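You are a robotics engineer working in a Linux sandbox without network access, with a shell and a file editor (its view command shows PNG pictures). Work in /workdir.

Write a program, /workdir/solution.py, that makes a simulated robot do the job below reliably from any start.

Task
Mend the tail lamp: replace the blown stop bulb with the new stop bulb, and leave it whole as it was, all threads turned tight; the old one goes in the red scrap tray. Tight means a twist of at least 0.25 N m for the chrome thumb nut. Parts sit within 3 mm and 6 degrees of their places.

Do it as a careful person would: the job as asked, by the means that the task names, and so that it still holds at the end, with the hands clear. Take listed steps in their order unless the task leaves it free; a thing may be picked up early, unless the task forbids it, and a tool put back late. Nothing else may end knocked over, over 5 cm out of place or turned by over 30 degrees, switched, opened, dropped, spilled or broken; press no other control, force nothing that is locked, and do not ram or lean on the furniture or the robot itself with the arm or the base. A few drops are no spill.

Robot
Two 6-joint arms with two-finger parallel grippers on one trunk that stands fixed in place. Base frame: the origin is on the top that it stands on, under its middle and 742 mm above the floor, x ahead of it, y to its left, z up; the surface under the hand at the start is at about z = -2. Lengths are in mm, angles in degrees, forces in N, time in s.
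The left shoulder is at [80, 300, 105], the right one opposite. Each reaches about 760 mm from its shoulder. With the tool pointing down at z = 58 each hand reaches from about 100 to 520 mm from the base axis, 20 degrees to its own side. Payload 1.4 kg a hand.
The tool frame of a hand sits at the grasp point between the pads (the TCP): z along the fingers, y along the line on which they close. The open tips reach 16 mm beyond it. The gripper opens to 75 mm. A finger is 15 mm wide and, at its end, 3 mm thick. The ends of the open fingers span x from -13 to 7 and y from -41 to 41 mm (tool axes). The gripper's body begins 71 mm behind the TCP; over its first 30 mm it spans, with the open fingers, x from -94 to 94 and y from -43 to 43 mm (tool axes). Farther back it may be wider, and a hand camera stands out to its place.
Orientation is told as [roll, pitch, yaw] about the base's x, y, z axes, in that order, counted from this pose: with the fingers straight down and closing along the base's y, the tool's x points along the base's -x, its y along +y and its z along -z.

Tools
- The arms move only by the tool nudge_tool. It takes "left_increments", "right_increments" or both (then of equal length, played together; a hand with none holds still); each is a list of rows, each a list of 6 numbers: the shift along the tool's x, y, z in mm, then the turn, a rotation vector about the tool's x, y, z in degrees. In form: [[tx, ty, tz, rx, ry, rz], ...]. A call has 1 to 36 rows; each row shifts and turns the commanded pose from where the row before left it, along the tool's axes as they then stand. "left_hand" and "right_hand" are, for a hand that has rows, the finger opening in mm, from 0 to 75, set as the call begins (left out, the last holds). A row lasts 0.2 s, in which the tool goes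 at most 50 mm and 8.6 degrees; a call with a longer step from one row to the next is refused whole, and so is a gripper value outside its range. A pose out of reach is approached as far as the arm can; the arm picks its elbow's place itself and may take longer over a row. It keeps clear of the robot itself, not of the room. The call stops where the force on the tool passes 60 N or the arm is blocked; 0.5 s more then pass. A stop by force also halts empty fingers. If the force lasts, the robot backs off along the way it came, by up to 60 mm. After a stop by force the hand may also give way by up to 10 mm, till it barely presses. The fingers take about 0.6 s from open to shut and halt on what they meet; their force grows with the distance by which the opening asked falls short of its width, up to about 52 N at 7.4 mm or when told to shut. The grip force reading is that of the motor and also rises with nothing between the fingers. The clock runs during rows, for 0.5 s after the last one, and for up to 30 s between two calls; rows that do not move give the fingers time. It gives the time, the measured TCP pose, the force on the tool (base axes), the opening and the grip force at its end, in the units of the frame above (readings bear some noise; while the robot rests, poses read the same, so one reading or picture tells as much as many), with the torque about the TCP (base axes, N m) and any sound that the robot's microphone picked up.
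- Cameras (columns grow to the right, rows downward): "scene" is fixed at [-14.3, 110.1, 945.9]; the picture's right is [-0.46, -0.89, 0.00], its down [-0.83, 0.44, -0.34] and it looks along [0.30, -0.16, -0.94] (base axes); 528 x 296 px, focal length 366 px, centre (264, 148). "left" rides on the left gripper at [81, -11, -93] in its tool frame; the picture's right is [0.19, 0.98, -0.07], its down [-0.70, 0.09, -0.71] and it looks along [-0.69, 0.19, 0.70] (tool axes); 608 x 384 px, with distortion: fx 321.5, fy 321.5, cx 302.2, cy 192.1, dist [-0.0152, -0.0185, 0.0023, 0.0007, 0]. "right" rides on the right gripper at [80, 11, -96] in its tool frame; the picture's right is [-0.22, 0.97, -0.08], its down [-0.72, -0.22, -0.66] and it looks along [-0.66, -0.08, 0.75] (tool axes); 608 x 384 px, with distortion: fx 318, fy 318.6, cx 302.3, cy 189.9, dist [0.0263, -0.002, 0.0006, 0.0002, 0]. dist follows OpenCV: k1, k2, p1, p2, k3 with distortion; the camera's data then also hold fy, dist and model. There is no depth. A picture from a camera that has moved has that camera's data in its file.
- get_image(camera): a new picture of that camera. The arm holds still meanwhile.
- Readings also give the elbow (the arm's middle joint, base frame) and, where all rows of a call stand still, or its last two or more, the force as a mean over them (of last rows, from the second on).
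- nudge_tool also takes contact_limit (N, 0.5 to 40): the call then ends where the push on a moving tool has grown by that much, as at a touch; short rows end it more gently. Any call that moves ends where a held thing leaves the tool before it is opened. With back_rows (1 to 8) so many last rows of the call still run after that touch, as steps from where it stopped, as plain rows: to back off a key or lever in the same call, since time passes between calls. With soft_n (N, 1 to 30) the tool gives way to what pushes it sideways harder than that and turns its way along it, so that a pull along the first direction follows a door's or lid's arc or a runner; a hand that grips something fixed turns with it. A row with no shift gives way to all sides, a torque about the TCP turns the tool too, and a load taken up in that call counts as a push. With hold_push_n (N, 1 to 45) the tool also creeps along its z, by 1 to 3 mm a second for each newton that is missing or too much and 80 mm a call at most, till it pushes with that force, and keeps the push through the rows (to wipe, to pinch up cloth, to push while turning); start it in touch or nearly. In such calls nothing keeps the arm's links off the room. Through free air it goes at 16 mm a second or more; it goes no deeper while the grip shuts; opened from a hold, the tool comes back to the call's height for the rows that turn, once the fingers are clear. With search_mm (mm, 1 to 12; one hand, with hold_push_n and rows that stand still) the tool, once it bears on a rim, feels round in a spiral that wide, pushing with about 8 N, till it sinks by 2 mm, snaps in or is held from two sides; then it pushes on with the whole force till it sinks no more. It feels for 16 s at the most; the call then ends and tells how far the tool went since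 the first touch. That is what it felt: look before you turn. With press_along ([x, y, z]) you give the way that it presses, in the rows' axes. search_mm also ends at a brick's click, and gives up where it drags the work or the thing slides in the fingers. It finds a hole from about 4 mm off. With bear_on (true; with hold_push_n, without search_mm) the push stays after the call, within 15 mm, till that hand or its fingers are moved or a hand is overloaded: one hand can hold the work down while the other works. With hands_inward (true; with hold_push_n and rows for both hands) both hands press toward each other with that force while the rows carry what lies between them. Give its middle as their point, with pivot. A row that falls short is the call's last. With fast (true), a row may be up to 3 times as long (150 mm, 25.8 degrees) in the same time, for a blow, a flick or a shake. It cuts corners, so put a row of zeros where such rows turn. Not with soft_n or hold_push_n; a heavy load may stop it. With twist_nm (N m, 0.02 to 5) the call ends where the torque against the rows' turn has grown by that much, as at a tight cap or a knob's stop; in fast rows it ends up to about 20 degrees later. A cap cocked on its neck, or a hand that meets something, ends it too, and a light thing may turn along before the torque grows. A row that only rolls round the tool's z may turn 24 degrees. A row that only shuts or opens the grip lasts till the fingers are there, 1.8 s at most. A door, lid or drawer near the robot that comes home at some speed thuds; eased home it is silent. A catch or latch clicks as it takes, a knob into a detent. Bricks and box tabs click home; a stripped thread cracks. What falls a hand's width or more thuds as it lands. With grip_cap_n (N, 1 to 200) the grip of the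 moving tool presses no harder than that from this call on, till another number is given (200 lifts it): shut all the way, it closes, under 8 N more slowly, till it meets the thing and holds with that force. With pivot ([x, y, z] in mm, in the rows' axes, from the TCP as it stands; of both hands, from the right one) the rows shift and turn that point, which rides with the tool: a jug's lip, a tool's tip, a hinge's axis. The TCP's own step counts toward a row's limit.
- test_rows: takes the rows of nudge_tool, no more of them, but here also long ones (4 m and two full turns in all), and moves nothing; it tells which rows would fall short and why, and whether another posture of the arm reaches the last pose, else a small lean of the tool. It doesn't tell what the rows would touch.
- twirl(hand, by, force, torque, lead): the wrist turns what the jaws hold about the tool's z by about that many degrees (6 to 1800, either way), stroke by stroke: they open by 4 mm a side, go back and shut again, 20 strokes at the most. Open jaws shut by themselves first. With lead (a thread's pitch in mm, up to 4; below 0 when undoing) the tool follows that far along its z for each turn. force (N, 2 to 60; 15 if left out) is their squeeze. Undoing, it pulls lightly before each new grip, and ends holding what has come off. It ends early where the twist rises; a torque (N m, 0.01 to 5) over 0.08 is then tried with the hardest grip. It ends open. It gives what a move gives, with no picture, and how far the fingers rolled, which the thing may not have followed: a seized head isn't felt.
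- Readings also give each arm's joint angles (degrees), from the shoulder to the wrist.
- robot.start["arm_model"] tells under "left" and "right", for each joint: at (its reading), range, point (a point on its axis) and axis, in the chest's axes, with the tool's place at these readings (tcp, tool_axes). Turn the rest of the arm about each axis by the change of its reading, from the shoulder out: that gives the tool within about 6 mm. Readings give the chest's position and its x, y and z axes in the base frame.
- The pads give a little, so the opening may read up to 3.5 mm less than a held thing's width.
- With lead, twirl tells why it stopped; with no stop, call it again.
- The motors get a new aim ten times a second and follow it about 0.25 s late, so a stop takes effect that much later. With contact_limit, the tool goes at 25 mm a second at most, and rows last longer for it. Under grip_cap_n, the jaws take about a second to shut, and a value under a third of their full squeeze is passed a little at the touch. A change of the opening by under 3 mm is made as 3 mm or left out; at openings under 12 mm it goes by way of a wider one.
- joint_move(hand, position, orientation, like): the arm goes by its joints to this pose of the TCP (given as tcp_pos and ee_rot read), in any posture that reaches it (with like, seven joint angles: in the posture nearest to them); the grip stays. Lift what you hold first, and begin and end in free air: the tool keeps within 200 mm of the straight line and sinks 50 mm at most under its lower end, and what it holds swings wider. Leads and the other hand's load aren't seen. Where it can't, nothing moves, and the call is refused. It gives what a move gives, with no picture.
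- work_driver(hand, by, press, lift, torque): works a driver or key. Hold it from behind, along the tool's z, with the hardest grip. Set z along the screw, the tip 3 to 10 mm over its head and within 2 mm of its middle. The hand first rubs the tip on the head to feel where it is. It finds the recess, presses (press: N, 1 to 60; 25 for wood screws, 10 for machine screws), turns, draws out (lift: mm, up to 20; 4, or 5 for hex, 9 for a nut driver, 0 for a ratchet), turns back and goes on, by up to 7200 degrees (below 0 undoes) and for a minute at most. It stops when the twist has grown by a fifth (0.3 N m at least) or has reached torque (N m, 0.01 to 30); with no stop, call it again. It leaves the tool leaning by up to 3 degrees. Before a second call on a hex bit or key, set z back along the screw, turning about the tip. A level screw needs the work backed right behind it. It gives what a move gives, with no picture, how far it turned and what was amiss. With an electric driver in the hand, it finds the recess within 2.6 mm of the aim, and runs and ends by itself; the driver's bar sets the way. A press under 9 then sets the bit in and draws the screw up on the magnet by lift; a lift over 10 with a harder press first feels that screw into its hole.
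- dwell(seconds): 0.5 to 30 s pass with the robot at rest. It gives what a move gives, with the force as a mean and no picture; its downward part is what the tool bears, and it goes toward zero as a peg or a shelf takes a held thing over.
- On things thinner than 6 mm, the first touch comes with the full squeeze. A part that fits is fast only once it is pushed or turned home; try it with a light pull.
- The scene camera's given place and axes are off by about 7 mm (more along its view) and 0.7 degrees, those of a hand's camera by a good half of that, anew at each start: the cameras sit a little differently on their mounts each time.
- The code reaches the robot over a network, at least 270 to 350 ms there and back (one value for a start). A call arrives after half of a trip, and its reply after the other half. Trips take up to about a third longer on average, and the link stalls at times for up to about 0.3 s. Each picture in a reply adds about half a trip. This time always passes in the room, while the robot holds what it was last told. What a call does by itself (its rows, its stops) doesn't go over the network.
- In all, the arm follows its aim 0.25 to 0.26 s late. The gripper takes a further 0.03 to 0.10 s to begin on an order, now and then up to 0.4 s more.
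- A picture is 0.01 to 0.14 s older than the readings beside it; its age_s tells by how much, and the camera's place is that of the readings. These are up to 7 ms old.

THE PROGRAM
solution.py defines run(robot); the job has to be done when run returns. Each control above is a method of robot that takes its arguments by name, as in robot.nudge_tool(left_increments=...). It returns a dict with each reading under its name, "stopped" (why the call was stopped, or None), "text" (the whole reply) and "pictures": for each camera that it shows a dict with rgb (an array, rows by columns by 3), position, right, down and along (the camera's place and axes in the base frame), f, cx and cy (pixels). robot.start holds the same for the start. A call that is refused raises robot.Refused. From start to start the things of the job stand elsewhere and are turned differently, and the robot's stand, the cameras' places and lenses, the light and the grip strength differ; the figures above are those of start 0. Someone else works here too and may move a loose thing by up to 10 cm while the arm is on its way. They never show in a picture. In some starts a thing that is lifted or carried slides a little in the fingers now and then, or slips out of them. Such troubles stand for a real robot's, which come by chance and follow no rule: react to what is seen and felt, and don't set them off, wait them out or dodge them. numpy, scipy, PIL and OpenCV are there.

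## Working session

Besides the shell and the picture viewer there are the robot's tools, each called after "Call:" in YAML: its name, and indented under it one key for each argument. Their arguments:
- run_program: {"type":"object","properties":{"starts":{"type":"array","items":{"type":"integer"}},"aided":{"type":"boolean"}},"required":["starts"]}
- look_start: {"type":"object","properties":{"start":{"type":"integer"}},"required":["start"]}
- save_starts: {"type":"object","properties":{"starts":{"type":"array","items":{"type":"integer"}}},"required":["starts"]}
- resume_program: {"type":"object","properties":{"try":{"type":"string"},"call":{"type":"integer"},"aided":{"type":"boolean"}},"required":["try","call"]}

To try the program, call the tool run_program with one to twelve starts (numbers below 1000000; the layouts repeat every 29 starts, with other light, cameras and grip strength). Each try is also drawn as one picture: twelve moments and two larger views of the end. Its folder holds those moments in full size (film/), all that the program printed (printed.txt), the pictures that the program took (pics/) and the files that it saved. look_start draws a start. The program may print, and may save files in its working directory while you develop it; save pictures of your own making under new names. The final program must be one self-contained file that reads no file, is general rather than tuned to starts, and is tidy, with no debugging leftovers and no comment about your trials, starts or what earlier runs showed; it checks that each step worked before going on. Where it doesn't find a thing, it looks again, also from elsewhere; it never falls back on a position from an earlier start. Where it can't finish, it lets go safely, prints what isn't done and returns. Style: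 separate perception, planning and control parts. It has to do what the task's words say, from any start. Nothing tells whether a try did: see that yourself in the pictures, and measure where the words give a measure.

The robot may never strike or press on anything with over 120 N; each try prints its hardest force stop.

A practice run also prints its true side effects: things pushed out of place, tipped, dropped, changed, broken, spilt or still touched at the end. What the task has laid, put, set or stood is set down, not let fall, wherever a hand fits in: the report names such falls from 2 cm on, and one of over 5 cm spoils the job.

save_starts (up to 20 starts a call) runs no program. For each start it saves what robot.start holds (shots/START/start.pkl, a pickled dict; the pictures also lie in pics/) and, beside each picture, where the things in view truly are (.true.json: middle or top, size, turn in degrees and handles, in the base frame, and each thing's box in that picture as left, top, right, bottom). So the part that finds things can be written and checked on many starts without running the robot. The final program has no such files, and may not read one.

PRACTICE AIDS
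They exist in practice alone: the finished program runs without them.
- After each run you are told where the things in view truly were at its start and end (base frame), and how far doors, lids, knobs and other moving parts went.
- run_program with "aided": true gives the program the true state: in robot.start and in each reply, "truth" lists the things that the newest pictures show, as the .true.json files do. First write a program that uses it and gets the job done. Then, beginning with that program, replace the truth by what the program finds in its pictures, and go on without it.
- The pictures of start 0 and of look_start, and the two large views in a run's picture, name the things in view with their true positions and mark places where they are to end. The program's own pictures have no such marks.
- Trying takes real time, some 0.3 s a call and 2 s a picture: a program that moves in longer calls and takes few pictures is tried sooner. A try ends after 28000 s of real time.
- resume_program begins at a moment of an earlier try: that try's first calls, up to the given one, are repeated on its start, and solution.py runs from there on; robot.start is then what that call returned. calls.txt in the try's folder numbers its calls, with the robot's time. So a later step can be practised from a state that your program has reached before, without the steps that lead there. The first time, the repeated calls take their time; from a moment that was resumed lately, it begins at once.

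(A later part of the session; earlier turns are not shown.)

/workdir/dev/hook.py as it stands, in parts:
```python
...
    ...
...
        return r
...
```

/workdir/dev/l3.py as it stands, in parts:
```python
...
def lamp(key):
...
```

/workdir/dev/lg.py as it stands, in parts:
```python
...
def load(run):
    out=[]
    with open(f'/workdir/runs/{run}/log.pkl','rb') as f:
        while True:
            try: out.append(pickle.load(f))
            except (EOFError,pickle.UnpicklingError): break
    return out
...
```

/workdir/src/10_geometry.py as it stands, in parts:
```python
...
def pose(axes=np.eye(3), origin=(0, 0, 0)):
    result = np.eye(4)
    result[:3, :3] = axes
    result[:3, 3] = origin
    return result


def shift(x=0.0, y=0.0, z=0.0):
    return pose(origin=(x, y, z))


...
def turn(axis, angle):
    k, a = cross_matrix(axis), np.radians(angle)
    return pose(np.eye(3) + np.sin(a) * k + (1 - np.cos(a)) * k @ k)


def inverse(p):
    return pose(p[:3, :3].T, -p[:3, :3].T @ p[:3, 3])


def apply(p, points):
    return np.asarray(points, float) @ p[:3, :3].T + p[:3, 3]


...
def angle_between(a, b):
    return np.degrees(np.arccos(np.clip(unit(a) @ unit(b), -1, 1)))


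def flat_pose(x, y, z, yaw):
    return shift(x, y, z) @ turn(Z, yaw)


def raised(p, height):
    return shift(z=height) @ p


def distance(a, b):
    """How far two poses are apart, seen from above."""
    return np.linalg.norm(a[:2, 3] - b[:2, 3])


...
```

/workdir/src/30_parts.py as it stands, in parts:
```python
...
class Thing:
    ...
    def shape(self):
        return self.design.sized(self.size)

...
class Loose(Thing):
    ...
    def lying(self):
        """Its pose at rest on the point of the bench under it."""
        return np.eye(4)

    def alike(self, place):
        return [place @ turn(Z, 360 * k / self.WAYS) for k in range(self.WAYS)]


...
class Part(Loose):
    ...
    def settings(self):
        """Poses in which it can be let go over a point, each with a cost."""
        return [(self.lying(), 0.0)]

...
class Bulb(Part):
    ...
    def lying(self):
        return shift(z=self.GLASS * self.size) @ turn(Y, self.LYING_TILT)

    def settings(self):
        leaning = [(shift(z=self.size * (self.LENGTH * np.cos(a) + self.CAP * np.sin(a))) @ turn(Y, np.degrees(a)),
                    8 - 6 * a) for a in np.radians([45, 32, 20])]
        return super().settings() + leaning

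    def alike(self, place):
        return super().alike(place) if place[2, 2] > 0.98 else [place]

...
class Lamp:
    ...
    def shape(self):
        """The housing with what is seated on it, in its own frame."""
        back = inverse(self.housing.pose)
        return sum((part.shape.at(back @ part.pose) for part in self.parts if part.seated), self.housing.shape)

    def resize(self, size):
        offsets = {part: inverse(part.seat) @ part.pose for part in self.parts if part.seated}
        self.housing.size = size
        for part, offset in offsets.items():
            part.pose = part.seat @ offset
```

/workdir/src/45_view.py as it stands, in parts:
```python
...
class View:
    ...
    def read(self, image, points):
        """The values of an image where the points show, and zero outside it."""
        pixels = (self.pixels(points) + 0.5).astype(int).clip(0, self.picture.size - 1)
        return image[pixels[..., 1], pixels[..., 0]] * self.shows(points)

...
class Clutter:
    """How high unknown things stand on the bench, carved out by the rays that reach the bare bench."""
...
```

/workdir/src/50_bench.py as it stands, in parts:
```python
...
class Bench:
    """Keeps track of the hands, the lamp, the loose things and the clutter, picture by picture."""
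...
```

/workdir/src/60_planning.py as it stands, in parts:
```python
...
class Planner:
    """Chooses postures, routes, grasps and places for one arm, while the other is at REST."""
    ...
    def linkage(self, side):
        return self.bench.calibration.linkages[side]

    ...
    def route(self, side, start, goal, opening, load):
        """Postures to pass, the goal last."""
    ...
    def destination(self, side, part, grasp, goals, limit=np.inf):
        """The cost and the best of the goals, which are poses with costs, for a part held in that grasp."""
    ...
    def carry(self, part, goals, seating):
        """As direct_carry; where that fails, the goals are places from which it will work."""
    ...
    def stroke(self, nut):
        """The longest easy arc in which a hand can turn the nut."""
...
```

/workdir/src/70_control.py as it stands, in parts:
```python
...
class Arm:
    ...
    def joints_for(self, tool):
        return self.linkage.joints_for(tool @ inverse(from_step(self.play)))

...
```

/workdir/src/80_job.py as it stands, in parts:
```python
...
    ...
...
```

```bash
''','''    """Something on the bench whose make is known; pose is None while its place isn't.

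    BOXES hold it. Other things are put down ELBOW_ROOM farther from it than from anything else.
    """

    ELBOW_ROOM = 0.0
    size, in_hand = 1.0, None
''').replace('''    seated, in_hand = False, None
''','').replace('''class NewBulb(Bulb):
''','''class NewBulb(Bulb):
    ELBOW_ROOM = 25.0

''')
open('/workdir/src/30_parts.py','w').write(s)
s=open('/workdir/src/45_view.py').read().replace('_look_up','look_up')
s=s.replace('''    def distance(self, points):''','''    def add(self, middle, radius, height=30.0):
        """Notes that something has turned up there."""
        away = np.linalg.norm((self.points - middle)[..., :2], axis=-1) - radius
        self.field = np.minimum(self.field, np.maximum(away, self.points[..., 2] - height))
        self.elbow_room = np.minimum(self.elbow_room, away[..., 0])

    def distance(self, points):''')
open('/workdir/src/45_view.py','w').write(s)
s=open('/workdir/src/70_control.py').read()
s=s.replace('''class Trouble(Exception):
    """A step did not work."""


''','')
s=s.replace('''            self.aim = self.joints + np.clip(self.aim - self.joints, -self.band, self.band)
        return reply
''','''            self.aim = self.joints + np.clip(self.aim - self.joints, -self.band, self.band)
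        if self.load and self.opening < self.load.width / 2:
            part = self.let_go()
            part.pose = shift(*self.pose[:2, 3]) @ part.lying()
            raise Trouble(f"the {part.name} slipped out of the fingers")
        return reply

    def let_go(self):
        part, self.load = self.load, None
        part.pose, part.in_hand = self.pose @ part.in_hand, None
        return part
''')
s=s.replace('''    def set_fingers(''','''    def ease(self):
        """Takes back the push with which the hand bears on something."""
        self.follow([self.joints], 4)

    def press(self, force, rows=5, **options):
        """Pushes straight down with that force, then eases off."""
        down = self.pose[:3, :3].T @ -Z
        idle = self.reading("force")[2]
        self.nudge([self.STILL] * rows, hold_push_n=float(force), press_along=down.tolist(), **options)
        for _ in range(4):
            push = self.reading("force")[2] - idle
            if push < 3:
                break
            self.nudge([np.r_[-down * push / 3, 0, 0, 0]] * 3 + [self.STILL])

    def set_fingers(''')
open('/workdir/src/70_control.py','w').write(s)
E
cat > src/75_worker.py <<'E'
# ======================================================================
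# Control: looking for things, taking them and putting them in their places
# ======================================================================

class Worker:
    def __init__(self, robot):
        self.link = Link(robot)
        self.arms = {side: Arm(self.link, side) for side in SIDES}
        self.mounts = {side: camera_mount(Picture(robot.start["pictures"][side]), arm.read_pose, arm.opening)
                       for side, arm in self.arms.items()}
        self.bench, self.planner, self.busy, self.views = None, None, None, []

    # ------------------------------------------------------------------ moving

    def joints(self):
        return {side: arm.joints for side, arm in self.arms.items()}

    def travel(self, arm, goal, opening=None):
        widest = max(arm.opening, opening or 0)
        for posture in self.planner.route(arm.side, arm.joints, goal, widest, arm.load):
            reply = arm.follow([posture], 22 if arm.load else 30, rest=1, opening=opening)
            if reply["stopped"] or np.abs(arm.joints - posture).max() > 5:
                arm.nudge([arm.STILL] * 3)
                raise Trouble(f"the {arm.side} arm was held up")

    def engage(self, arm):
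        """Makes this the working arm, and sends the other to rest."""
        if self.busy not in (None, arm):
            self.travel(self.busy, REST)
        self.busy = arm

    def go(self, arm, tool, opening=None):
        self.engage(arm)
        arm.play = np.zeros(6)
        self.travel(arm, arm.joints_for(tool).clip(Linkage.LOW, Linkage.HIGH), opening)

    # ------------------------------------------------------------------ looking

    def snap(self, arm):
        return arm.side, self.link.picture(arm.side), self.joints(), arm.opening, arm.load

    def adopt_calibration(self):
        for side, arm in self.arms.items():
            arm.linkage = self.bench.calibration.linkages[side]

    def look(self, arm):
        """Takes a picture, and from it where the hand is and how its load lies."""
        shot = self.snap(arm)
        view = self.bench.hand_view(*shot)
        arm.play = self.bench.sight(view)
        self.adopt_calibration()
        if arm.load:
            self.bench.follow_load(arm.load, view, arm.opening)
        return view

    def look_at(self, point, thing, sides=SIDES, yaw=0):
        """A close view of a point, or None if no camera gets there."""
        choices = [(self.arms[side], *self.planner.viewpoint(side, point, thing, yaw)) for side in sides]
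        arm, _, tool = min(choices, key=lambda choice: choice[1] + 4 * (choice[0] is not self.busy))
        if tool is None:
            return None
        self.go(arm, tool, 75)
        return self.look(arm)

    def sweep(self):
        """Pictures from both hands, drawn in and swung over the bench; they end at rest."""
        shots = []
        for arm in self.arms.values():
            for swing in (80, 35, -10, REST[0]):
                arm.follow([np.r_[swing, REST[1:]]], rest=1, opening=0)
                shots.append(self.snap(arm))
        return shots

    def survey(self):
        """Finds the lamp, calibrates both arms by it and maps the bench."""
        for arm in self.arms.values():
            arm.follow([np.r_[arm.joints[0], REST[1:]]], opening=0)
        shots, scene = self.sweep(), self.link.picture("scene")
        pictures = [("scene", scene)] + [shot[:2] for shot in shots]
        places = (find_lamp(View(name, picture, picture.stated)) for name, picture in pictures)
        place = next((place for place in places if place is not None), None)
        if place is None:
            raise Trouble("the lamp is not to be seen")
        bench = self.bench = Bench(self.mounts, place)
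        self.planner = Planner(bench)
        views = [bench.hand_view(*shot) for shot in shots]
        bench.calibrate(views)
        self.adopt_calibration()
        self.views = views + [bench.scene_view(scene, self.joints())]
        bench.learn_colours(self.views)
        bench.map_clutter(self.views)
        for side, nut in zip(SIDES, bench.lamp.nuts):
            for yaw in (-70, 0, 70):
                point = apply(bench.lamp.housing.pose, [0.6 * nut.x, 0, 88])
                self.views += filter(None, [self.look_at(point, None, [side], yaw)])
        for view in self.views:
            if view.name in SIDES:
                bench.place_camera(view)

    def places_to_look(self, thing):
        """Where it was, where something like it shows, and last what the lamp and the distance hide."""
        if thing.pose is not None:
            last = thing.pose[:3, 3] * (X + Y)
            yield from [last] + list(last + ring(75, corners=4))
            self.engage(None)
            self.views = [self.bench.hand_view(*shot) for shot in self.sweep()]
            self.views.append(self.bench.scene_view(self.link.picture("scene"), self.joints()))
        leads = self.bench.leads(thing, self.views)
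        yield from leads[:2]
        yield from apply(self.bench.lamp.housing.pose, lattice([-90, 0, 90], [70], [0]))
        yield from leads[2:6]
        yield from apply(self.bench.lamp.housing.pose, [[0, -70, 0], [-170, 0, 0], [170, 0, 0]])
        yield from lattice([400, 250, 120], range(-525, 526, 150), [0])

    def find(self, thing):
        """Sees from close by where a loose thing lies."""
        for point in self.places_to_look(thing):
            for _ in range(3):
                view = self.look_at(point * (X + Y) + 12 * Z, thing)
                place = self.bench.search(thing, view).find(point, 200) if view else None
                if place is None:
                    break
                if distance(place, shift(*point)) < 45:
                    thing.pose = place
                    return view
                point = place[:3, 3]
        raise Trouble(f"the {thing.name} is not to be found")

    # ------------------------------------------------------------------ taking and putting

    def clasp(self, arm, part, force=None):
        """Shuts the fingers and checks that the part is between them."""
        if abs(arm.grip(force or part.SQUEEZE) + 2 - part.width) > 4:
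            arm.set_fingers(part.opening)
            arm.line(raised(arm.pose, part.RISE))
            raise Trouble(f"the fingers missed the {part.name}")

    def hold(self, arm, part):
        """Notes that the part now goes with the hand, in the middle between its fingers."""
        in_hand = inverse(arm.pose) @ part.pose
        arm.load, part.in_hand, part.seated = part, shift(y=-in_hand[1, 3]) @ in_hand, False

    def pick(self, part, carry):
        arm, part.pose = self.arms[carry.side], carry.start
        self.go(arm, raised(part.pose @ carry.grasp, part.RISE), part.opening)
        view = self.look(arm)
        if not part.seated:
            place = self.bench.search(part, view).confirm(part.pose)
            if place is None:
                raise Trouble(f"the {part.name} is no longer where it was")
            part.pose = place
        tool = part.pose @ carry.grasp
        arm.settle(raised(tool, part.RISE), 1.5, 1, 3)
        arm.line(tool, 6)
        arm.settle(tool, 0.7, 0.5, 5)
        self.clasp(arm, part)
        self.hold(arm, part)
        return arm

    def lift(self, arm):
        """Draws the load straight up, pulling harder while it sticks."""
        start, rise = arm.pose, arm.load.RISE
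        for height in (0.5 * rise, rise, rise + 12, rise + 24):
            arm.trace([raised(start, height)], 4, bearing=True, rest=1)
            if arm.pose[2, 3] - start[2, 3] > height - 6:
                arm.line(raised(start, rise), 6)
                return
        arm.ease()
        arm.load.seated = True
        self.release(arm)
        raise Trouble("a part does not come loose")

    def release(self, arm):
        part = arm.let_go()
        arm.set_fingers(part.opening)
        arm.line(raised(arm.pose, part.RISE), 8, rest=1)

    def lower(self, arm, goal):
        """Sets the load down by feel."""
        tool = goal @ inverse(arm.load.in_hand)
        arm.line(raised(tool, 10))
        arm.settle(raised(tool, 10), 2, 1, 3)
        for _ in range(3):
            arm.line(raised(tool, -10), 2, contact_limit=4)
            if arm.pose[2, 3] < tool[2, 3] + 3:
                break

    def hover(self, arm, goals):
        """Takes the load over the best of the goals; returns that goal and a view from there."""
        part = arm.load
        _, goal = self.planner.destination(arm.side, part, inverse(part.in_hand), goals)
        if goal is None:
            raise Trouble(f"the {part.name} can't be brought to its place as it is held")
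        self.go(arm, raised(goal, part.RISE) @ inverse(part.in_hand))
        return goal, self.look(arm)

    def put_by(self, arm, spots):
        goal, view = self.hover(arm, spots)
        footprint = apply(goal, arm.load.cloud())[:, None] * (X + Y) + ring(8, corners=4)
        if not self.bench.is_bare(view, footprint.reshape(-1, 3)):
            self.bench.clutter.add(goal[:3, 3], 20, 15)
            raise Trouble("the place on the bench is taken")
        self.lower(arm, goal)
        self.release(arm)

    def fetch(self, part, goals, seating=False):
        """Takes a part so that it can be brought to one of the goals, laying it anew first if need be."""
        for _ in range(4):
            if not part.seated:
                self.find(part)
            carry = self.planner.carry(part, goals, seating)
            arm = self.pick(part, carry)
            self.lift(arm)
            self.look(arm)
            if carry.goals is goals:
                return arm
            self.put_by(arm, carry.goals)
        raise Trouble(f"the {part.name} can't be brought to its place")

    def seat(self, part):
        """Fetches a part and lowers it into its seat, feeling round where it catches."""
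        goals = [(place, 0.0) for place in part.alike(part.seat)]
        arm = self.fetch(part, goals, seating=True)
        goal, _ = self.hover(arm, goals)
        way_round = pose((inverse(part.seat) @ goal)[:3, :3])

        def tool(height):
            return raised(part.seat @ way_round, height) @ inverse(part.in_hand)

        def has_landed():
            return arm.pose[2, 3] < tool(part.LANDING + 2.2)[2, 3]

        arm.settle(tool(part.RISE), 1, 0.5, 4)
        for _ in range(4):
            arm.line(tool(part.ENTRY + 4), 4, rest=1)
            self.look(arm)
            arm.settle(tool(part.ENTRY + 2.5), 0.35, 0.2)
            arm.line(tool(part.LANDING - 5), 1.5, bearing=True, rest=2)
            arm.ease()
            if not has_landed():
                arm.press(6, search_mm=4)
            if has_landed():
                self.release(arm)
                part.pose, part.seated = raised(part.seat, part.LANDING), True
                return arm
        raise Trouble(f"the {part.name} does not go into its seat")


E
cat > src/80_job.py <<'E'
# ======================================================================
# The job
# ======================================================================

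class Repair(Worker):
    SNUG, TIGHT, HARDEST_GRIP = 0.2, 0.38, 200

    def take_stock(self):
        self.survey()
        for thing in (self.bench.tray, self.bench.lamp.new_bulb):
            self.views.append(self.find(thing))
        self.bench.map_clutter(self.views)

    def height_of(self, part, view, expected):
        """How far above its seat a part is seen."""
        place = self.bench.see_in_seat(part, view, expected)
        return expected if place is None else place[2, 3] - part.seat[2, 3]

    # ------------------------------------------------------------------ nuts

    def come_to_nut(self, stroke, yaw):
        nut, arm = stroke.nut, self.arms[stroke.side]
        self.go(arm, stroke.tool(yaw, nut.RISE), nut.opening)
        height = self.height_of(nut, self.look(arm), nut.pose[2, 3] - nut.seat[2, 3])
        arm.settle(stroke.tool(yaw, nut.RISE), 1.5, 1, 3)
        arm.line(stroke.tool(yaw, height), 6)
        return arm, height

    def grip_nut(self, stroke, yaw, height, force=None):
        arm, nut = self.arms[stroke.side], stroke.nut
        nut.pose = raised(nut.seat, height)
        arm.settle(stroke.tool(yaw, height), 1.3, 1.5, 3)
        self.clasp(arm, nut, force)

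    def wind_back(self, stroke, yaws, height):
        arm = self.arms[stroke.side]
        arm.set_fingers(stroke.nut.opening)
        arm.trace([stroke.tool(yaw, height) for yaw in yaws], 30)

    def unscrew(self, nut):
        """Turns a nut until a light pull lifts it; ends holding it."""
        stroke = self.planner.stroke(nut)
        yaws, share = stroke.yaws, np.ptp(stroke.yaws) / 360
        arm, height = self.come_to_nut(stroke, yaws[0])
        for _ in range(int(12 / share)):
            self.grip_nut(stroke, yaws[0], height, self.HARDEST_GRIP if height < 1 else None)
            height = min(height + share * nut.PITCH, nut.LANDING)
            arm.trace([stroke.tool(yaw, height) for yaw in yaws[1:]], 30, bearing=True, rest=1)
            if height > nut.LANDING - 1.8:
                before, aim = arm.pose, arm.aim
                arm.line(raised(before, 8), 4, bearing=True, rest=1)
                if arm.pose[2, 3] > before[2, 3] + 4:
                    nut.pose = arm.pose @ inverse(stroke.grasp)
                    self.hold(arm, nut)
                    arm.line(stroke.tool(yaws[-1], nut.RISE), 5, rest=1)
                    return arm
                arm.follow([aim], 8, bearing=True)
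            self.wind_back(stroke, yaws[-2::-1], height)
        raise Trouble(f"the {nut.name} does not come off")

    def turn_down(self, stroke, height, twist, yaws, stride, push=0.0, force=None):
        """One clockwise stroke; tells whether the nut withstood it with that twist."""
        arm = self.arms[stroke.side]
        self.grip_nut(stroke, yaws[0], height, force)
        reply = arm.trace([stroke.tool(yaw, height - push) for yaw in yaws[1:]], stride, bearing=True, twist_nm=twist)
        reached = np.argmin([angle_between(stroke.tool(yaw, 0)[:3, 1], arm.pose[:3, 1]) for yaw in yaws])
        if push and not reply["stopped"]:
            arm.ease()
        self.wind_back(stroke, yaws[reached::-1], height)
        return bool(reply["stopped"])

    def screw_down(self, nut):
        stroke = self.planner.stroke(nut)
        yaws, share = stroke.yaws[::-1], np.ptp(stroke.yaws) / 360
        arm, height = self.come_to_nut(stroke, yaws[0])
        for _ in range(int(12 / share)):
            push = 4.0 if height > nut.LANDING - 1 else 0.0
            if self.turn_down(stroke, height, self.SNUG, yaws, 30, push):
                if self.turn_down(stroke, height, self.TIGHT, yaws[:10], 2.5, force=self.HARDEST_GRIP):
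                    break
            height = max(height - share * nut.PITCH, 0)
        else:
            raise Trouble(f"the {nut.name} does not get tight")
        arm.line(stroke.tool(yaws[0], nut.RISE), rest=1)
        nut.pose = raised(nut.seat, self.height_of(nut, self.look(arm), 0))

    # ------------------------------------------------------------------ steps

    def spots_for(self, part):
        """Places to put a part by that leave room for the surround and for the work on the socket."""
        lamp, reserved = self.bench.lamp, []
        if lamp.surround.seated and part is not lamp.surround:
            spots = self.planner.spots(lamp.surround, lamp.surround.seat)
            carry = self.planner.carry(lamp.surround, spots, False)
            _, spot = self.planner.destination(carry.side, lamp.surround, carry.grasp, spots)
            reserved = apply(spot, lamp.surround.cloud())
        if part is lamp.lens:
            reserved = apply(part.seat, np.vstack([ring(radius) for radius in (60, 90, 120)]))
        return self.planner.spots(part, part.seat, reserved)

    def take_off_nut(self, nut):
        if nut.seated:
            spots = self.spots_for(nut)
            arm = self.unscrew(nut)
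            self.look(arm)
            self.put_by(arm, spots)

    def take_off(self, part):
        if part.seated:
            spots = self.spots_for(part)
            self.put_by(self.fetch(part, spots), spots)

    def scrap(self, bulb):
        tray = self.bench.tray
        self.find(tray)
        goals = [(shift(*tray.pose[:2, 3], tray.FLOOR) @ turn(Z, yaw) @ shift(8) @ setting, cost)
                 for setting, cost in bulb.settings() for yaw in range(0, 360, 20)]
        arm = self.fetch(bulb, goals)
        goal, view = self.hover(arm, goals)
        self.lower(arm, goal)
        self.release(arm)

    def fit_bulb(self, bulb):
        if not bulb.seated:
            self.seat(bulb)

    def press_home(self, bulb):
        carry = self.planner.carry(bulb, [(place, 0.0) for place in bulb.alike(bulb.seat)], True)
        arm = self.arms[carry.side]
        self.go(arm, raised(carry.start @ carry.grasp, bulb.RISE), bulb.opening)
        height = self.height_of(bulb, self.look(arm), bulb.LANDING / 2)
        self.pick(bulb, carry._replace(start=raised(carry.start, bulb.seat[2, 3] + height - carry.start[2, 3])))
        arm.press(30, rows=20)
        self.release(arm)
        bulb.pose, bulb.seated = bulb.seat, True
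        self.height_of(bulb, self.look(arm), 0)

    def put_on(self, part):
        if not part.seated:
            self.height_of(part, self.look(self.seat(part)), 0)

    def put_on_nut(self, nut):
        if not nut.seated:
            self.seat(nut)
        self.screw_down(nut)

    def steps(self):
        yield "find the lamp, the tray and the new bulb", self.take_stock
        lamp = self.bench.lamp
        plan = [("take off", self.take_off_nut, nut) for nut in lamp.nuts[::-1]]
        plan += [("take off", self.take_off, lamp.surround), ("take off", self.take_off, lamp.lens),
                 ("scrap", self.scrap, lamp.old_bulb), ("put in", self.fit_bulb, lamp.new_bulb),
                 ("press home", self.press_home, lamp.new_bulb),
                 ("put back", self.put_on, lamp.lens), ("put back", self.put_on, lamp.surround)]
        plan += [("screw on", self.put_on_nut, nut) for nut in lamp.nuts]
        for verb, action, part in plan:
            yield f"{verb} the {part.name}", functools.partial(action, part)
        yield "draw the hands back", functools.partial(self.engage, None)

    def recover(self):
        arm = self.busy
        if arm and arm.load:
            self.put_by(arm, self.planner.spots(arm.load, arm.pose))

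    def attempt(self, action):
        for tries_left in (2, 1, 0):
            try:
                self.recover()
                return action()
            except Trouble:
                if not tries_left:
                    raise

    def run(self):
        for name, action in self.steps():
            try:
                self.attempt(action)
            except Trouble as trouble:
                print(f"Not done: {name}, and what follows it ({trouble}).")
                return


def run(robot):
    Repair(robot).run()
E
python3 - <<'E'
s=open('/workdir/src/50_bench.py').read()
s=s.replace('''    def follow_load(self, part, view):
        """Finds how a part lies in the fingers now; tells whether it was seen."""
        tool = view.camera @ inverse(self.calibration.mounts[view.name])
''','''    def follow_load(self, part, view, opening):
        """Finds how a part lies in the fingers now; tells whether it was seen."""
        tool = view.camera @ inverse(self.calibration.mounts[view.name])
        view = View(view.name, view.picture, view.camera, hand_bulk(opening).at(inverse(view.camera) @ tool))
''')
open('/workdir/src/50_bench.py','w').write(s)
E
cat > dev/hook.py <<'E'
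import io as _io, traceback as _tb, os as _os
class _P(_pk.Pickler):
    def persistent_id(s,o):
        if isinstance(o,type) and globals().get(o.__name__) is o: return o.__name__
        if isinstance(o,Link): return '@link'
        if isinstance(o,View): return '@none'
class _U(_pk.Unpickler):
    def persistent_load(s,n): return s.link if n=='@link' else None if n=='@none' else globals()[n]
def _p(T): return None if T is None else f'{T[:3,3].round(1)} tilt {angle_between(T[:3,2],Z):.1f} yaw {heading(T[:3,0]):.1f}'
def _wrap(cls,name,after=None,before=None):
    f=getattr(cls,name)
    def g(*a,**k):
        if before: before(*a,**k)
        t=_time.process_time(); r=f(*a,**k); _G['dt']=_time.process_time()-t
        if after: after(r,*a,**k)
        return r
    setattr(cls,name,g)
_G={}
_TN={'nut':'chrome thumb nut','surround':'chrome lamp surround','red lens':'red tail lens','amber lens':'amber tail lens','blown':'blown stop bulb','new':'new stop bulb','tray':'red scrap tray'}
def _truth(thing,T):
    rec=_G['rec']; G=_G.get('G')
    if G is None or T is None: return ''
    n=next(v for k,v in _TN.items() if k in thing.name); b=thing.boxes; c=apply(T,(b[:,0].min(0)+b[:,1].max(0))/2+(Z if 'bulb' in n else 0))
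    L=[(c-apply(G,t['centre']),t) for t in rec.things().get(n,[])]
    if not L: return ''
    d,t=min(L,key=lambda x:np.linalg.norm(x[0])); return f" ERR {d.round(1)} ttilt {t['tilt']}"
def _fit(r,f,pic,shape,guess,spread,screen=Shape(),tries=4):
    t=Trace(pic,shape,f.place,screen); dump('fit',dict(n=getattr(pic,'n',0),px=t.pixels.astype(np.float32),match=f.match),{'pictures':{}}); _G['fit']=f; _G.setdefault('fits',[]).append((round(float(f.match),2),f.count)); del _G['fits'][:-3]
_wrap(Fit,'__init__',_fit)
_wrap(Link,'picture',lambda r,s,c:setattr(r,'n',_G['rec'].n))
_m=lambda:f"m{_G['fit'].match:.2f}/{_G['fit'].count}"
_wrap(Bench,'sight',lambda r,b,v:say('sight',v.picture.n,v.name,_m(),'play',r,'size',round(b.calibration.size*260,1),'z',b.calibration.stand[2,3].round(1)))
_wrap(Bench,'follow_load',lambda r,b,p,v,o:say('inhand',p.name,_G['fits'][-2:],step_between(_G['ih'],p.in_hand),_truth(p,v.camera@inverse(b.calibration.mounts[v.name])@p.in_hand)),lambda b,p,v,o:_G.update(ih=p.in_hand))
_wrap(Bench,'see_in_seat',lambda r,b,p,v,h:say('inseat',p.name,_m(),None if r is None else step_between(p.seat,r),_truth(p,r)))
_wrap(Bench,'leads',lambda r,b,t,v:say('leads',t.name,[p[:2].round().tolist() for p in r[:5]],round(_G['dt'],1)))
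_wrap(Search,'confirm',lambda r,s,g,*a,**k:say('confirm',s.thing.name,s.view.picture.n,_m(),'score',s.scores(g if r is None else r)[0].round(2),'NO '+_p(g) if r is None else _p(r),'' if r is None else (r-g)[:3,3].round(1),_truth(s.thing,r)))
_wrap(Planner,'carry',lambda r,s,p,g,*a,**k:say('carry',p.name,r.side,round(r.cost,1),'direct' if r.goals is g else 'RELAY',_p(r.start@r.grasp@FINGERS_DOWN),round(_G['dt'],1),'s'))
_wrap(Planner,'stroke',lambda r,s,n:say('stroke',r.side,r.yaws[[0,-1]],_p(r.tool(0,0)@FINGERS_DOWN)))
_wrap(Worker,'hover',lambda r,s,a,g:say('hover',a.load.name,_p(r[0]),'q',a.joints.round()))
_wrap(Worker,'release',before=lambda s,a,*x,**k:say('release',a.load.name,_p(a.pose@a.load.in_hand),'vs seat',((a.pose@a.load.in_hand)-a.load.seat)[:3,3]))
_wrap(Arm,'settle',lambda r,a,g,*x,**k:say('  settled',step_between(a.pose,g)))
_wrap(Arm,'ease',before=lambda a:a.load and say('ease at',((a.pose@a.load.in_hand)-a.load.seat)[:3,3],a.reading('force')))
_wrap(Arm,'press',lambda r,a,*x,**k:a.load and say('pressed',x,k,((a.pose@a.load.in_hand)-a.load.seat)[:3,3],a.reading('force')))
def _tr(s,*a): Exception.__init__(s,*a); say('TROUBLE',_G['rec'].n,*a)
Trouble.__init__=_tr
def run(robot):
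    import gzip
    rec=_G['rec']=Rec(robot); skip=0
    if RESUME:
        u=_U(gzip.open(RESUME)); u.link=Link(rec); job,skip,rec.n,_G['G']=u.load(); job.views=[]
    else: job=Repair(rec)
    plain=Repair.steps
    def steps(s):
        for k,(name,action) in enumerate(plain(s)):
            if k<skip: continue
            if k==1 and not RESUME and robot.start.get('truth'):
                T={t['name']:t for t in robot.start['truth']}; t=T['chrome lamp surround']; N=[np.array(x['centre']) for x in robot.start['truth'] if 'nut' in x['name']]
                yaw=t['yaw']+(wrap(heading(N[1]-N[0])-t['yaw'],180) if len(N)>1 else 0)
                _G['G']=s.bench.lamp.housing.pose@inverse(flat_pose(*t['centre'][:2],t['centre'][2]-57.2*t['size'][0]/260,yaw)); say('true size',t['size'])
            if k:
                with gzip.open(f'step{k}.pkl','wb',1) as f: _P(f).dump((s,k,rec.n,_G.get('G')))
            say('STEP',k,name,'call',rec.n,'t',s.link.readings['time_s'],'cpu',round(_time.process_time()))
            if k>=STOP: return
            yield name,action
    Repair.steps=steps
    try: EXTRA(job) if EXTRA else job.run()
    except Exception: say(_tb.format_exc()); raise
    say('END',rec.n)
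E
cat > mk.sh <<'E'
# mk.sh [stop] [resume-run:step] [extra file]   -> dev build ; mk.sh final -> clean build
cd /workdir
if [ "$1" = final ]; then cat src/*.py > solution.py; exit; fi
cat src/*.py dev/rec.py dev/hook.py > solution.py
R=None; if [ -n "$2" ]; then R="'/workdir/runs/${2%:*}/step${2#*:}.pkl'"; grep "^STEP ${2#*:} " runs/${2%:*}/trace.txt; fi
echo "STOP=${1:-99}; RESUME=$R; EXTRA=None" >> solution.py
if [ -n "$3" ]; then cat dev/$3.py >> solution.py; fi
python3 -c "import solution"
E
cat > dev/t.sh <<'E'
# t.sh run [from-step] : high-level trace
awk -v s="${2:-0}" '/^STEP/{on=($2>=s)} on' /workdir/runs/$1/trace.txt | grep -v '^  settled' | grep -v '^  #[^>]*$' | cut -c1-${3:-200}
E
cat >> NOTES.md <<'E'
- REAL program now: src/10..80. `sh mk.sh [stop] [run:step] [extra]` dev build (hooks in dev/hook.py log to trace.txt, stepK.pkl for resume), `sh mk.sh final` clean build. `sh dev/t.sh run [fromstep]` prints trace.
E
sh mk.sh
```

```text
(no output)
```

```bash
cd /workdir && cat > dev/pl.py <<'E'
import glob,json,sys,time
exec(''.join(open(f).read() for f in sorted(glob.glob('/workdir/src/*.py'))))
def fake(s,yaw):
    T={}
    for f in glob.glob(f'/workdir/shots/{s}/pics/*.true.json')+glob.glob(f'/workdir/shots/{s+29}/pics/*.true.json'):
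        for t in json.load(open(f))['things']: T.setdefault(t['name'],t)
    t=T['chrome lamp surround']; mounts={k:pose(origin=(80,y,-95)) for k,y in (('right',11),('left',-11))}
    b=Bench(mounts,flat_pose(*t['centre'][:2],-3,t['yaw'])); b.lamp.resize(t['size'][0]/260)
    t=T['red scrap tray']; b.tray.pose=flat_pose(*t['centre'][:2],0,t['yaw'])
    c=T['new stop bulb']['centre'] if 'new stop bulb' in T else (300,-100); b.lamp.new_bulb.pose=flat_pose(*c[:2],0,yaw)@shift(10)@b.lamp.new_bulb.lying()
    C=b.clutter=Clutter.__new__(Clutter); C.points=C.CORNER+C.CELL*np.moveaxis(np.indices(C.CELLS),0,-1); F=C.points[:,:,0]; H=np.zeros(F.shape[:2])
    for n,t in T.items():
        if 'centre' not in t: continue
        p=apply(inverse(flat_pose(*t['centre'][:2],0,t['yaw'])),F); m=(abs(p[...,0])<t['size'][0]/2+5)&(abs(p[...,1])<t['size'][1]/2+5)
        if 'leaflet' in n: H[m]=((p[...,1]+t['size'][1]/2)*1.4+10)[m]
        elif any(k in n for k in ('block','tub','aerosol','tape')): H[m]=t['foot_top_z'][1]+15
    C.field=10*(ndimage.distance_transform_edt(C.points[...,2]>=H[...,None])-.5); C.elbow_room=10*ndimage.distance_transform_edt(H==0)
    j=Repair.__new__(Repair); j.bench=b; j.planner=Planner(b); return j
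for s in map(int,sys.argv[1:]) if len(sys.argv)>1 else range(29):
    t0=time.time(); out=[s]
    try:
        j=fake(s,0); P=j.planner; L=j.bench.lamp
        for n in L.nuts[::-1]:
            sp=j.spots_for(n); st=P.stroke(n); c,g=P.destination(st.side,n,st.grasp,sp); n.pose,n.seated=g,False
            out.append(f'{st.side[0]}{np.ptp(st.yaws):.0f}p{angle_between(st.grasp[:3,2],-Z):.0f}/{c:.0f}')
        for p in (L.surround,L.lens):
            sp=j.spots_for(p); c=P.carry(p,sp,False); g=P.destination(c.side,p,c.grasp,sp)[1]; out.append(f'{p.name[:3]} {c.side[0]}{c.cost:.0f}p{angle_between(c.grasp[:3,2],-Z):.0f} d{distance(g,p.seat):.0f}')
            p.in_hand=inverse(c.grasp); q=[P.linkage(c.side).joints_for(raised(x@c.grasp,p.RISE)) for x in (c.start,g)]; out.append(len(P.route(c.side,*q,p.width,p))); p.in_hand=None; p.pose,p.seated=g,False
        b=L.old_bulb; tray=j.bench.tray
        goals=[(shift(*tray.pose[:2,3],tray.FLOOR)@turn(Z,yaw)@shift(8)@st,c) for st,c in b.settings() for yaw in range(0,360,20)]
        c=P.carry(b,goals,False); g=P.destination(c.side,b,c.grasp,c.goals)[1]; out.append(f"old {c.side[0]}{c.cost:.0f}{'' if c.goals is goals else 'RELAY'} s{angle_between(c.grasp[:3,2],-Z):.0f} lean{angle_between(g[:3,2],Z):.0f} new"); b.pose,b.seated=None,False
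        b=L.new_bulb; p0=b.pose; goals=[(p,0.) for p in b.alike(b.seat)]
        for yaw in range(0,360,60):
            b.pose=shift(*apply(p0,-10*Z)[:2])@turn(Z,yaw)@shift(10)@b.lying()
            try: c=P.carry(b,goals,True); out.append(f"{c.side[0]}{c.cost:.0f}{'' if c.goals is goals else 'R'}")
            except Trouble: out.append('FAIL')
    except Trouble as e: out.append(f'TROUBLE {e}')
    print(*out,f'{time.time()-t0:.0f}s',flush=True)
E
(OMP_NUM_THREADS=1 python3 dev/pl.py > dev/pl.txt 2>&1 &) ; sleep 45; cat dev/pl.txt
```

```text
0 l200p0/4 r200p0/4 sur r8p0 d119 2 red r8p0 d189 2 old r8 s0 lean45 new r38R r37R r18 r37R r37R r37R 44s
```

Call:
run_program:
  starts: [0]
  aided: true

```text
start 0: the program ran to its end; ended at 1620 s after 626 calls; force stops 0; side effects: none; picture: runs/014_start0/film.png
truly, at the start (base frame, mm): amber tail lens middle [274.0, -56.0, 64.0], turned -83.0 degrees; red tail lens middle [283.0, -133.0, 64.0], turned -83.0 degrees; chrome lamp surround middle [279.0, -95.0, 53.0], turned -83.0 degrees; new stop bulb middle [393.0, -65.0, 8.0], turned 97.0 degrees; chrome thumb nut middle [266.0, 16.0, 65.0], turned -83.0 degrees; chrome thumb nut middle [292.0, -205.0, 67.0], turned -56.0 degrees; red scrap tray inside top [293.0, 202.0, 2.0], turned -66.0 degrees; spares block middle [375.0, -409.0, 9.0], turned -71.0 degrees; red scrap tray middle [293.0, 202.0, 11.0], turned -66.0 degrees; bearing grease tub middle [500.0, 569.0, 42.0], turned -101.0 degrees; tail lamp leaflet middle [550.0, -3.0, 141.0], turned -86.0 degrees; primer aerosol middle [636.0, -671.0, 104.0], turned -141.0 degrees
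truly, at the end (base frame, mm): amber tail lens middle [274.0, -56.0, 64.0], turned -83.0 degrees; red tail lens middle [283.0, -132.0, 64.0], turned -83.0 degrees; chrome lamp surround middle [279.0, -94.0, 53.0], turned -84.0 degrees; new stop bulb middle [285.0, -135.0, 56.0], turned -141.0 degrees; chrome thumb nut middle [230.0, 83.0, 5.0], turned 10.0 degrees; chrome thumb nut middle [279.0, -184.0, 69.0], turned 88.0 degrees; blown stop bulb middle [301.0, 186.0, 12.0], turned -45.0 degrees; red scrap tray inside top [294.0, 202.0, 2.0], turned -66.0 degrees; spares block middle [375.0, -409.0, 9.0], turned -71.0 degrees; tail lamp leaflet middle [548.0, -13.0, 141.0], turned -84.0 degrees; red scrap tray middle [294.0, 202.0, 11.0], turned -66.0 degrees; bearing grease tub middle [500.0, 569.0, 42.0], turned -101.0 degrees
Not done: screw on the nut at the red end, and what follows it (the fingers missed the nut at the red end).
```

```bash
cd /workdir; cat dev/pl.txt; sh dev/t.sh 014_start0 0 170 | awk '/^STEP 6/{exit} 1' | sed 's/  */ /g'
```

```text
0 l200p0/4 r200p0/4 sur r8p0 d119 2 red r8p0 d189 2 old r8 s0 lean45 new r38R r37R r18 r37R r37R r37R 44s
1 l200p0/5 l200p0/5 sur l12p0 d210 2 red l11p0 d323 3 old l8 s0 lean45 new r39R l42R r43R r26 l19 r42R 48s
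2 l200p0/4 l200p0/4 sur l10p0 d161 2 red l9p0 d224 3 old l8 s0 lean45 new l36R l17 l36R l36R l36R r19 37s
3 l80p0/5 l200p0/4 sur l9p0 d124 2 red l10p0 d230 2 old l7 s0 lean45 new r40R l18 r39R r39R r39R r16 41s
4 l200p0/5 r200p0/4 sur r12p0 d273 3 red l13p10 d226 2 old r8 s0 lean45 new r40R l38R r37R l38R r37R r37R 55s
5 l200p0/4 l200p0/7 sur l11p0 d111 2 red l10p0 d216 3 old l8 s0 lean45 new r19 r37R r18 r17 r37R r17 31s
6 l200p0/5 l200p0/5 sur l13p0 d311 3 red r15p20 d288 2 old l8 s0 lean45 new r21 l18 r37R r37R r37R r18 52s
7 l200p0/4 r200p0/5 sur r10p10 d125 2 red r12p0 d250 1 old r8 s0 lean45 new r40R r20 r39R l22 r39R r39R 40s
8 l200p0/4 l200p0/4 sur l11p0 d174 2 red l11p0 d298 2 old l8 s0 lean45 new r36R l17 l36R l36R l36R r16 49s
9 l200p0/4 r200p0/5 sur r11p10 d191 2 red l11p10 d207 2 old l9 s0 lean45 new r38R l19 r37R r37R l19 l37R 53s
10 l200p0/4 r200p0/4 sur r8p0 d120 2 red r8p0 d191 2 old r9 s0 lean45 new r36R r42R r44R r40R r48R r17 41s
11 l200p0/4 l200p0/4 sur l11p0 d125 2 red l10p0 d225 2 old l8 s0 lean45 new r37R l19 r17 l21 r37R r16 28s
12 l200p0/4 r200p0/4 sur r8p0 d120 2 red r9p0 d228 2 old r8 s0 lean45 new r37R r21 r36R r36R r24 r18 31s
13 l200p0/5 r200p0/4 sur l16p10 d344 3 red r12p0 d217 2 old r8 s0 lean45 new r16 r20 r37R r35R r35R r17 31s
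14 l200p0/6 r200p0/4 sur r10p0 d133 2 red r9p0 d220 2 old r9 s0 lean45 new r37R r37R r17 r37R r36R r17 27s
15 l200p0/5 r200p0/3 sur l13p0 d341 2 red r11p10 d211 2 old l8 s0 lean45 new r17 r18 r18 l23 l40R r17 18s
16 l200p0/6 r200p0/4 sur l11p10 d128 2 red r13p0 d351 2 old r8 s0 lean45 new r17 r16 r16 r39R r16 r18 12s
17 l200p0/5 r200p0/4 sur l14p0 d322 3 red r10p0 d251 2 old r8 s0 lean45 new r39R r38R r42R r39R r40R r38R 33s
18 l200p0/5 r200p0/3 sur l9p0 d149 2 red r11p10 d190 2 old l8 s0 lean45 new r38R r20 r17 l21 r39R r17 15s
19 l200p0/4 r200p0/5 sur r8p0 d122 2 red r10p0 d261 2 old r8 s0 lean45 new r18 r36R r36R r36R r17 r17 17s
20 l200p0/5 l200p0/5 sur l9p0 d170 2 red l12p0 d338 2 old l8 s0 lean45 new r24 l18 r37R l18 r37R r16 19s
21 l200p0/4 r200p0/4 sur l8p0 d124 2 red l11p0 d204 2 old l8 s0 lean45 new r17 r18 r17 l20 r38R r17 11s
22 r200p0/4 r200p0/4 sur r13p0 d129 3 red r10p0 d248 2 old r8 s0 lean45 new r19 r16 r36R r36R r16 r18 21s
23 l200p0/4 r200p0/4 sur r10p0 d138 2 red r9p0 d205 2 old r8 s0 lean45 new r18 r18 r17 r37R r16 r17 12s
24 l200p0/4 r200p0/4 sur r9p0 d123 2 red r9p0 d202 2 old r8 s0 lean45 new r40R l17 r39R r40R r40R r39R 27s
25 l200p0/4 r200p0/4 sur l9p0 d125 2 red l11p0 d210 2 old l8 s0 lean45 new l39R l17 l39R l40R l19 r20 17s
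26 l200p0/4 r200p0/5 sur r9p0 d121 2 red r11p0 d241 2 old r9 s0 lean45 new r36R r17 r36R r36R r16 r36R 21s
27 l200p10/5 l200p0/4 sur l11p0 d263 TROUBLE the hand has no free way 8s
28 l200p0/4 r200p0/4 sur l9p0 d168 2 red l12p0 d327 2 old l8 s0 lean45 new l37R r37R l39R l44R r42R l37R 30s
STEP 0 find the lamp, the tray and the new bulb call 0 t 0.0 cpu 2
sight 6 right m0.63/494 play [ 0. 0. -0. 0.01 -0. 0. ] size 258.6 z 5.1
sight 4 right m0.62/384 play [0.04 0.06 0.01 0.09 0.11 0.05] size 255.9 z 4.8
sight 14 left m0.66/339 play [ 0.05 0.01 0.04 0. -0.04 0.01] size 256.0 z 3.0
sight 12 left m0.59/289 play [ 0.06 -0.16 0.11 -0.03 0.07 -0.02] size 252.6 z 1.9
sight 8 right m0.58/146 play [ 0.06 -0.11 -0.04 -0.22 0.02 0.09] size 252.6 z 1.9
sight 10 right m0.00/0 play [0. 0. 0. 0. 0. 0.] size 252.6 z 1.9
sight 16 left m0.00/0 play [0. 0. 0. 0. 0. 0.] size 252.6 z 1.9
sight 18 left m0.00/0 play [0. 0. 0. 0. 0. 0.] size 252.6 z 1.9
sight 21 right m0.58/371 play [-0.19 -0.24 -0.12 0. -0.05 0. ] size 253.5 z 2.4
sight 23 right m0.64/580 play [ 0.1 -0.1 0.18 0.13 0.01 0.08] size 253.2 z 2.4
sight 25 right m0.60/514 play [ 0.02 -0.26 -0.67 -0.21 0.13 0.13] size 253.4 z 2.3
sight 28 left m0.72/419 play [ 0.21 -0.06 0.01 0.02 0. -0.27] size 253.4 z 2.7
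sight 30 left m0.70/369 play [-0.06 -0.27 -0.4 -0.11 0.11 0.12] size 253.3 z 2.7
sight 32 left m0.67/417 play [ 0.09 0.29 0.04 0.08 -0.11 0.35] size 253.5 z 2.9
leads scrap tray [[298.0, 186.0], [283.0, 236.0]] 9.6
sight 35 left m0.75/27 play [0. 0. 0. 0. 0. 0.] size 253.5 z 2.9
confirm scrap tray 35 m0.75/27 score 0.42 [302.3 199.5 0. ] tilt 0.0 yaw 120.9 [0. 0. 0.] 
leads new bulb [[394.0, -67.0], [427.0, 215.0], [465.0, -224.0], [462.0, 263.0], [456.0, 542.0]] 13.6
sight 38 left m0.84/132 play [-0.11 0.81 0.09 -0.22 -0.02 -0.13] size 253.4 z 2.7
confirm new bulb 38 m0.62/72 score 0.56 [387.5 -65. 12.9] tilt 81.1 yaw -141.9 [-4.5 -0.5 1.3] 
true size [252.0, 56.0, 9.0]
STEP 1 take off the nut at the amber end call 38 t 121.6 cpu 61
carry surround right 9.4 direct [282.4 -91.6 68.9] tilt 0.0 yaw 97.5 0.7 s
stroke right [ 20. 220.] [267.8 19.5 79.6] tilt 0.0 yaw -82.5
sight 41 right m0.64/365 play [-0.01 0.13 0.16 -0.22 -0.07 -0.02] size 253.4 z 2.0
inseat nut at the amber end m0.61/77 [-0.4 -0.09 0.69 0.01 0.01 0. ] ERR [-0.2 0.7 0.6] ttilt 0
sight 123 right m0.64/171 play [ 0.05 -0.38 0.56 0.15 0.22 0.33] size 253.3 z 1.7
inhand nut at the amber end [(0.57, 63), (0.56, 62)] [ 0.15 -0.19 -0.08 0.05 -0.28 0. ] ERR [-0.9 1.1 -0.4] ttilt 0
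sight 126 right m0.78/43 play [0. 0. 0. 0. 0. 0.] size 253.3 z 1.7
inhand nut at the amber end [(0.48, 64), (0.47, 63)] [ 0.14 0. -0.27 0.08 0.17 -0. ] ERR [-2.2 1.6 1. ] ttilt 0
hover nut at the amber end [230. 90. 0.] tilt 0.0 yaw 157.5 q [ 71. 35. 74. 71. 88. -86.]
 #128 nudge contact_limit=4 right=12 t=419.4 [231.7 84.1 21.8] [ 0.7 -1.6 158.7] [-1.2 -3.1 -0.7] w 23.0 30.6 >> stopped in row 8 (right hand): the force on the tool
release nut at the amber end [230. 87.9 2.4] tilt 0.4 yaw 157.9 vs seat [-37.8 68.37 -57.76]
STEP 2 take off the nut at the red end call 130 t 423.2 cpu 71
carry surround right 9.4 direct [282.4 -91.6 68.8] tilt 0.0 yaw 97.5 0.3 s
stroke right [ 10. 210.] [ 297. -202.7 79.6] tilt 0.0 yaw -82.5
sight 133 right m0.61/254 play [ 0.82 -0.54 -0.34 -0.1 -0.23 -0.07] size 253.4 z 2.6
inseat nut at the red end m0.60/77 [-0.26 -0.09 2.12 -0.34 0.05 -0. ] ERR [ 0. -1.1 0.1] ttilt 0
sight 187 right m0.63/264 play [ 0.08 0.31 -0.39 0.07 -0.21 0.03] size 253.4 z 2.9
inhand nut at the red end [(0.5, 63), (0.59, 58)] [ 5.75 -0.97 -5.08 -0.18 -6.57 0. ] ERR [-1.6 4.3 -5.2] ttilt 1
sight 190 right m0.88/62 play [ 0.12 0.14 -0.03 -0.01 0. 0.02] size 253.4 z 2.8
inhand nut at the red end [(0.46, 59), (0.51, 59)] [ 1.68 -0.16 -2.33 0.01 -1.41 -0. ] ERR [ 0.3 -8. -8.7] ttilt 7
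hover nut at the red end [ 310. -270. 0.] tilt 0.0 yaw -82.5 q [ -7. 0. 122. 61. 82. 74.]
 #193 nudge contact_limit=4 right=15 t=630.3 [ 301.1 -265.6 17.8] [ -1. 9.6 -81.6] [-0.7 0.6 1.2] w 22.6 31.0 >> stopped in row 15 (right hand): the force on the 
release nut at the red end [ 307.8 -269.1 -8.1] tilt 0.4 yaw -82.3 vs seat [ 10.83 -66.39 -68.26]
STEP 3 take off the surround call 195 t 634.1 cpu 78
carry surround right 9.4 direct [282.4 -91.6 68.9] tilt 0.0 yaw 97.5 0.1 s
sight 198 right m0.66/398 play [ 0.62 -0.09 -0.26 0.06 0.06 0.07] size 253.4 z 2.9
sight 207 right m0.70/157 play [ 0.2 0.53 0.27 0.2 -0.1 0.05] size 253.5 z 3.0
inhand surround [(0.79, 308), (0.79, 308)] [-1.03 -0.14 0.78 0.28 0.12 -0. ] ERR [-0.8 -1.7 1.1] ttilt 0
sight 210 right m0.39/264 play [0. 0. 0. 0. 0. 0.] size 253.5 z 3.0
inhand surround [(0.79, 308), (0.79, 307)] [ 0.41 -0.05 -0.12 0.07 0.08 -0.06] ERR [ 0.6 -0.6 1. ] ttilt 1
hover surround [150. -70. 0.] tilt 0.0 yaw 97.5 q [ 72. 4. 114. 62. 88. -26.]
TROUBLE 210 the place on the bench is taken
sight 214 right m0.00/0 play [0. 0. 0. 0. 0. 0.] size 253.5 z 3.0
inhand surround [(0.82, 308), (0.83, 308)] [-0.44 0.03 0.09 0.05 -0.11 0.07] ERR [-0.3 -2.2 0.4] ttilt 1
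hover surround [ 260. -380. 0.] tilt 0.0 yaw -67.5 q [-30. -4. 123. 62. 90. 36.]
 #217 nudge contact_limit=4 right=14 t=690.0 [ 253.6 -380.2 14.8] [ -0.9 1.7 -66.6] [-1.4 1.1 0.5] w 55.3 36.1 >> stopped in row 9 (right hand): the force on the t
release surround [ 260.7 -380.7 1. ] tilt 0.4 yaw -67.6 vs seat [ -21.67 -289.09 -50.35]
STEP 4 take off the red lens call 219 t 694.2 cpu 89
carry red lens right 8.7 direct [ 287.4 -129.9 74.4] tilt 0.0 yaw 97.5 0.7 s
sight 222 right m0.55/432 play [ 0.1 1.12 0.74 0.35 -0.1 0.18] size 253.6 z 3.1
sight 230 right m0.60/134 play [-2.52 -0.01 -0.52 0.33 0.23 -0.21] size 253.6 z 2.9
inhand red lens [(0.64, 173), (0.64, 173)] [-1.04 -0.31 0.17 -0.13 1.14 -0.26] ERR [ 0.7 -0.4 1.2] ttilt 0
sight 233 right m0.61/60 play [0. 0. 0. 0. 0. 0.] size 253.6 z 2.9
inhand red lens [(0.61, 174), (0.61, 174)] [ 0.07 -0.02 -0.03 -0.13 0.19 0.02] ERR [ 0.1 -1.7 0.2] ttilt 2
hover red lens [ 410. -280. 0.] tilt 0.0 yaw 37.5 q [ 6. 25. 87. 69. 88. -33.]
 #236 nudge contact_limit=4 right=15 t=734.4 [ 403.4 -285. 22.9] [ 2.1 -0.7 38.4] [ 0.2 -0.4 -0.1] w 43.0 16.9 >> stopped in row 9 (right hand): the force on the tool
release red lens [ 408.4 -281.6 1.6] tilt 0.3 yaw 37.3 vs seat [ 121. -151.68 -46.81]
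STEP 5 scrap the blown bulb call 238 t 738.6 cpu 97
sight 241 left m0.85/10 play [0. 0. 0. 0. 0. 0.] size 253.6 z 2.9
confirm scrap tray 241 m0.85/10 score 0.46 [300.3 199.7 0. ] tilt 0.0 yaw 115.4 [0. 0. 0.] ERR [ 8. -5.9 0.6] ttilt 0
carry blown bulb right 8.3 direct [ 287.4 -129.9 69.4] tilt 0.0 yaw -67.5 0.6 s
sight 244 right m0.63/453 play [ 0.43 0.02 -1.13 -0.03 -0.08 0.05] size 253.6 z 3.0
 #250 nudge right=6 t=770.5 [ 283.6 -133.3 100. ] [ -1. 1.4 -66.5] [-1.7 0.5 0. ] w 21.6 20.2 >> heard: pop
sight 252 right m0.67/321 play [ 0.39 -0.11 -0.66 -0.1 0.16 -0.11] size 253.7 z 3.1
inhand blown bulb [(0.65, 79), (0.65, 79)] [ 0.06 0.29 2.06 -0.4 -1.51 0. ] ERR [ 0.5 -0.6 1.7] ttilt 1
sight 255 right m0.00/0 play [0. 0. 0. 0. 0. 0.] size 253.7 z 3.1
inhand blown bulb [(0.73, 77), (0.7, 80)] [ 0.9 -0.18 0.93 0.12 1.42 -0. ] ERR [-3.5 -0.6 3.7] ttilt 46
hover blown bulb [294.2 194.5 30.8] tilt 45.0 yaw -140.0 q [ 68. 34. 81. 23. 110. 21.]
 #257 nudge contact_limit=4 right=12 t=786.9 [301.9 191.8 33.6] [ -1.3 -44.9 41.1] [-1. -0.8 0.4] w 21.6 20.2 >> stopped in row 10 (right hand): the force on the too
release blown bulb [296. 195.8 33.4] tilt 45.7 yaw -140.2 vs seat [ 8.53 325.76 -30.46]
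```

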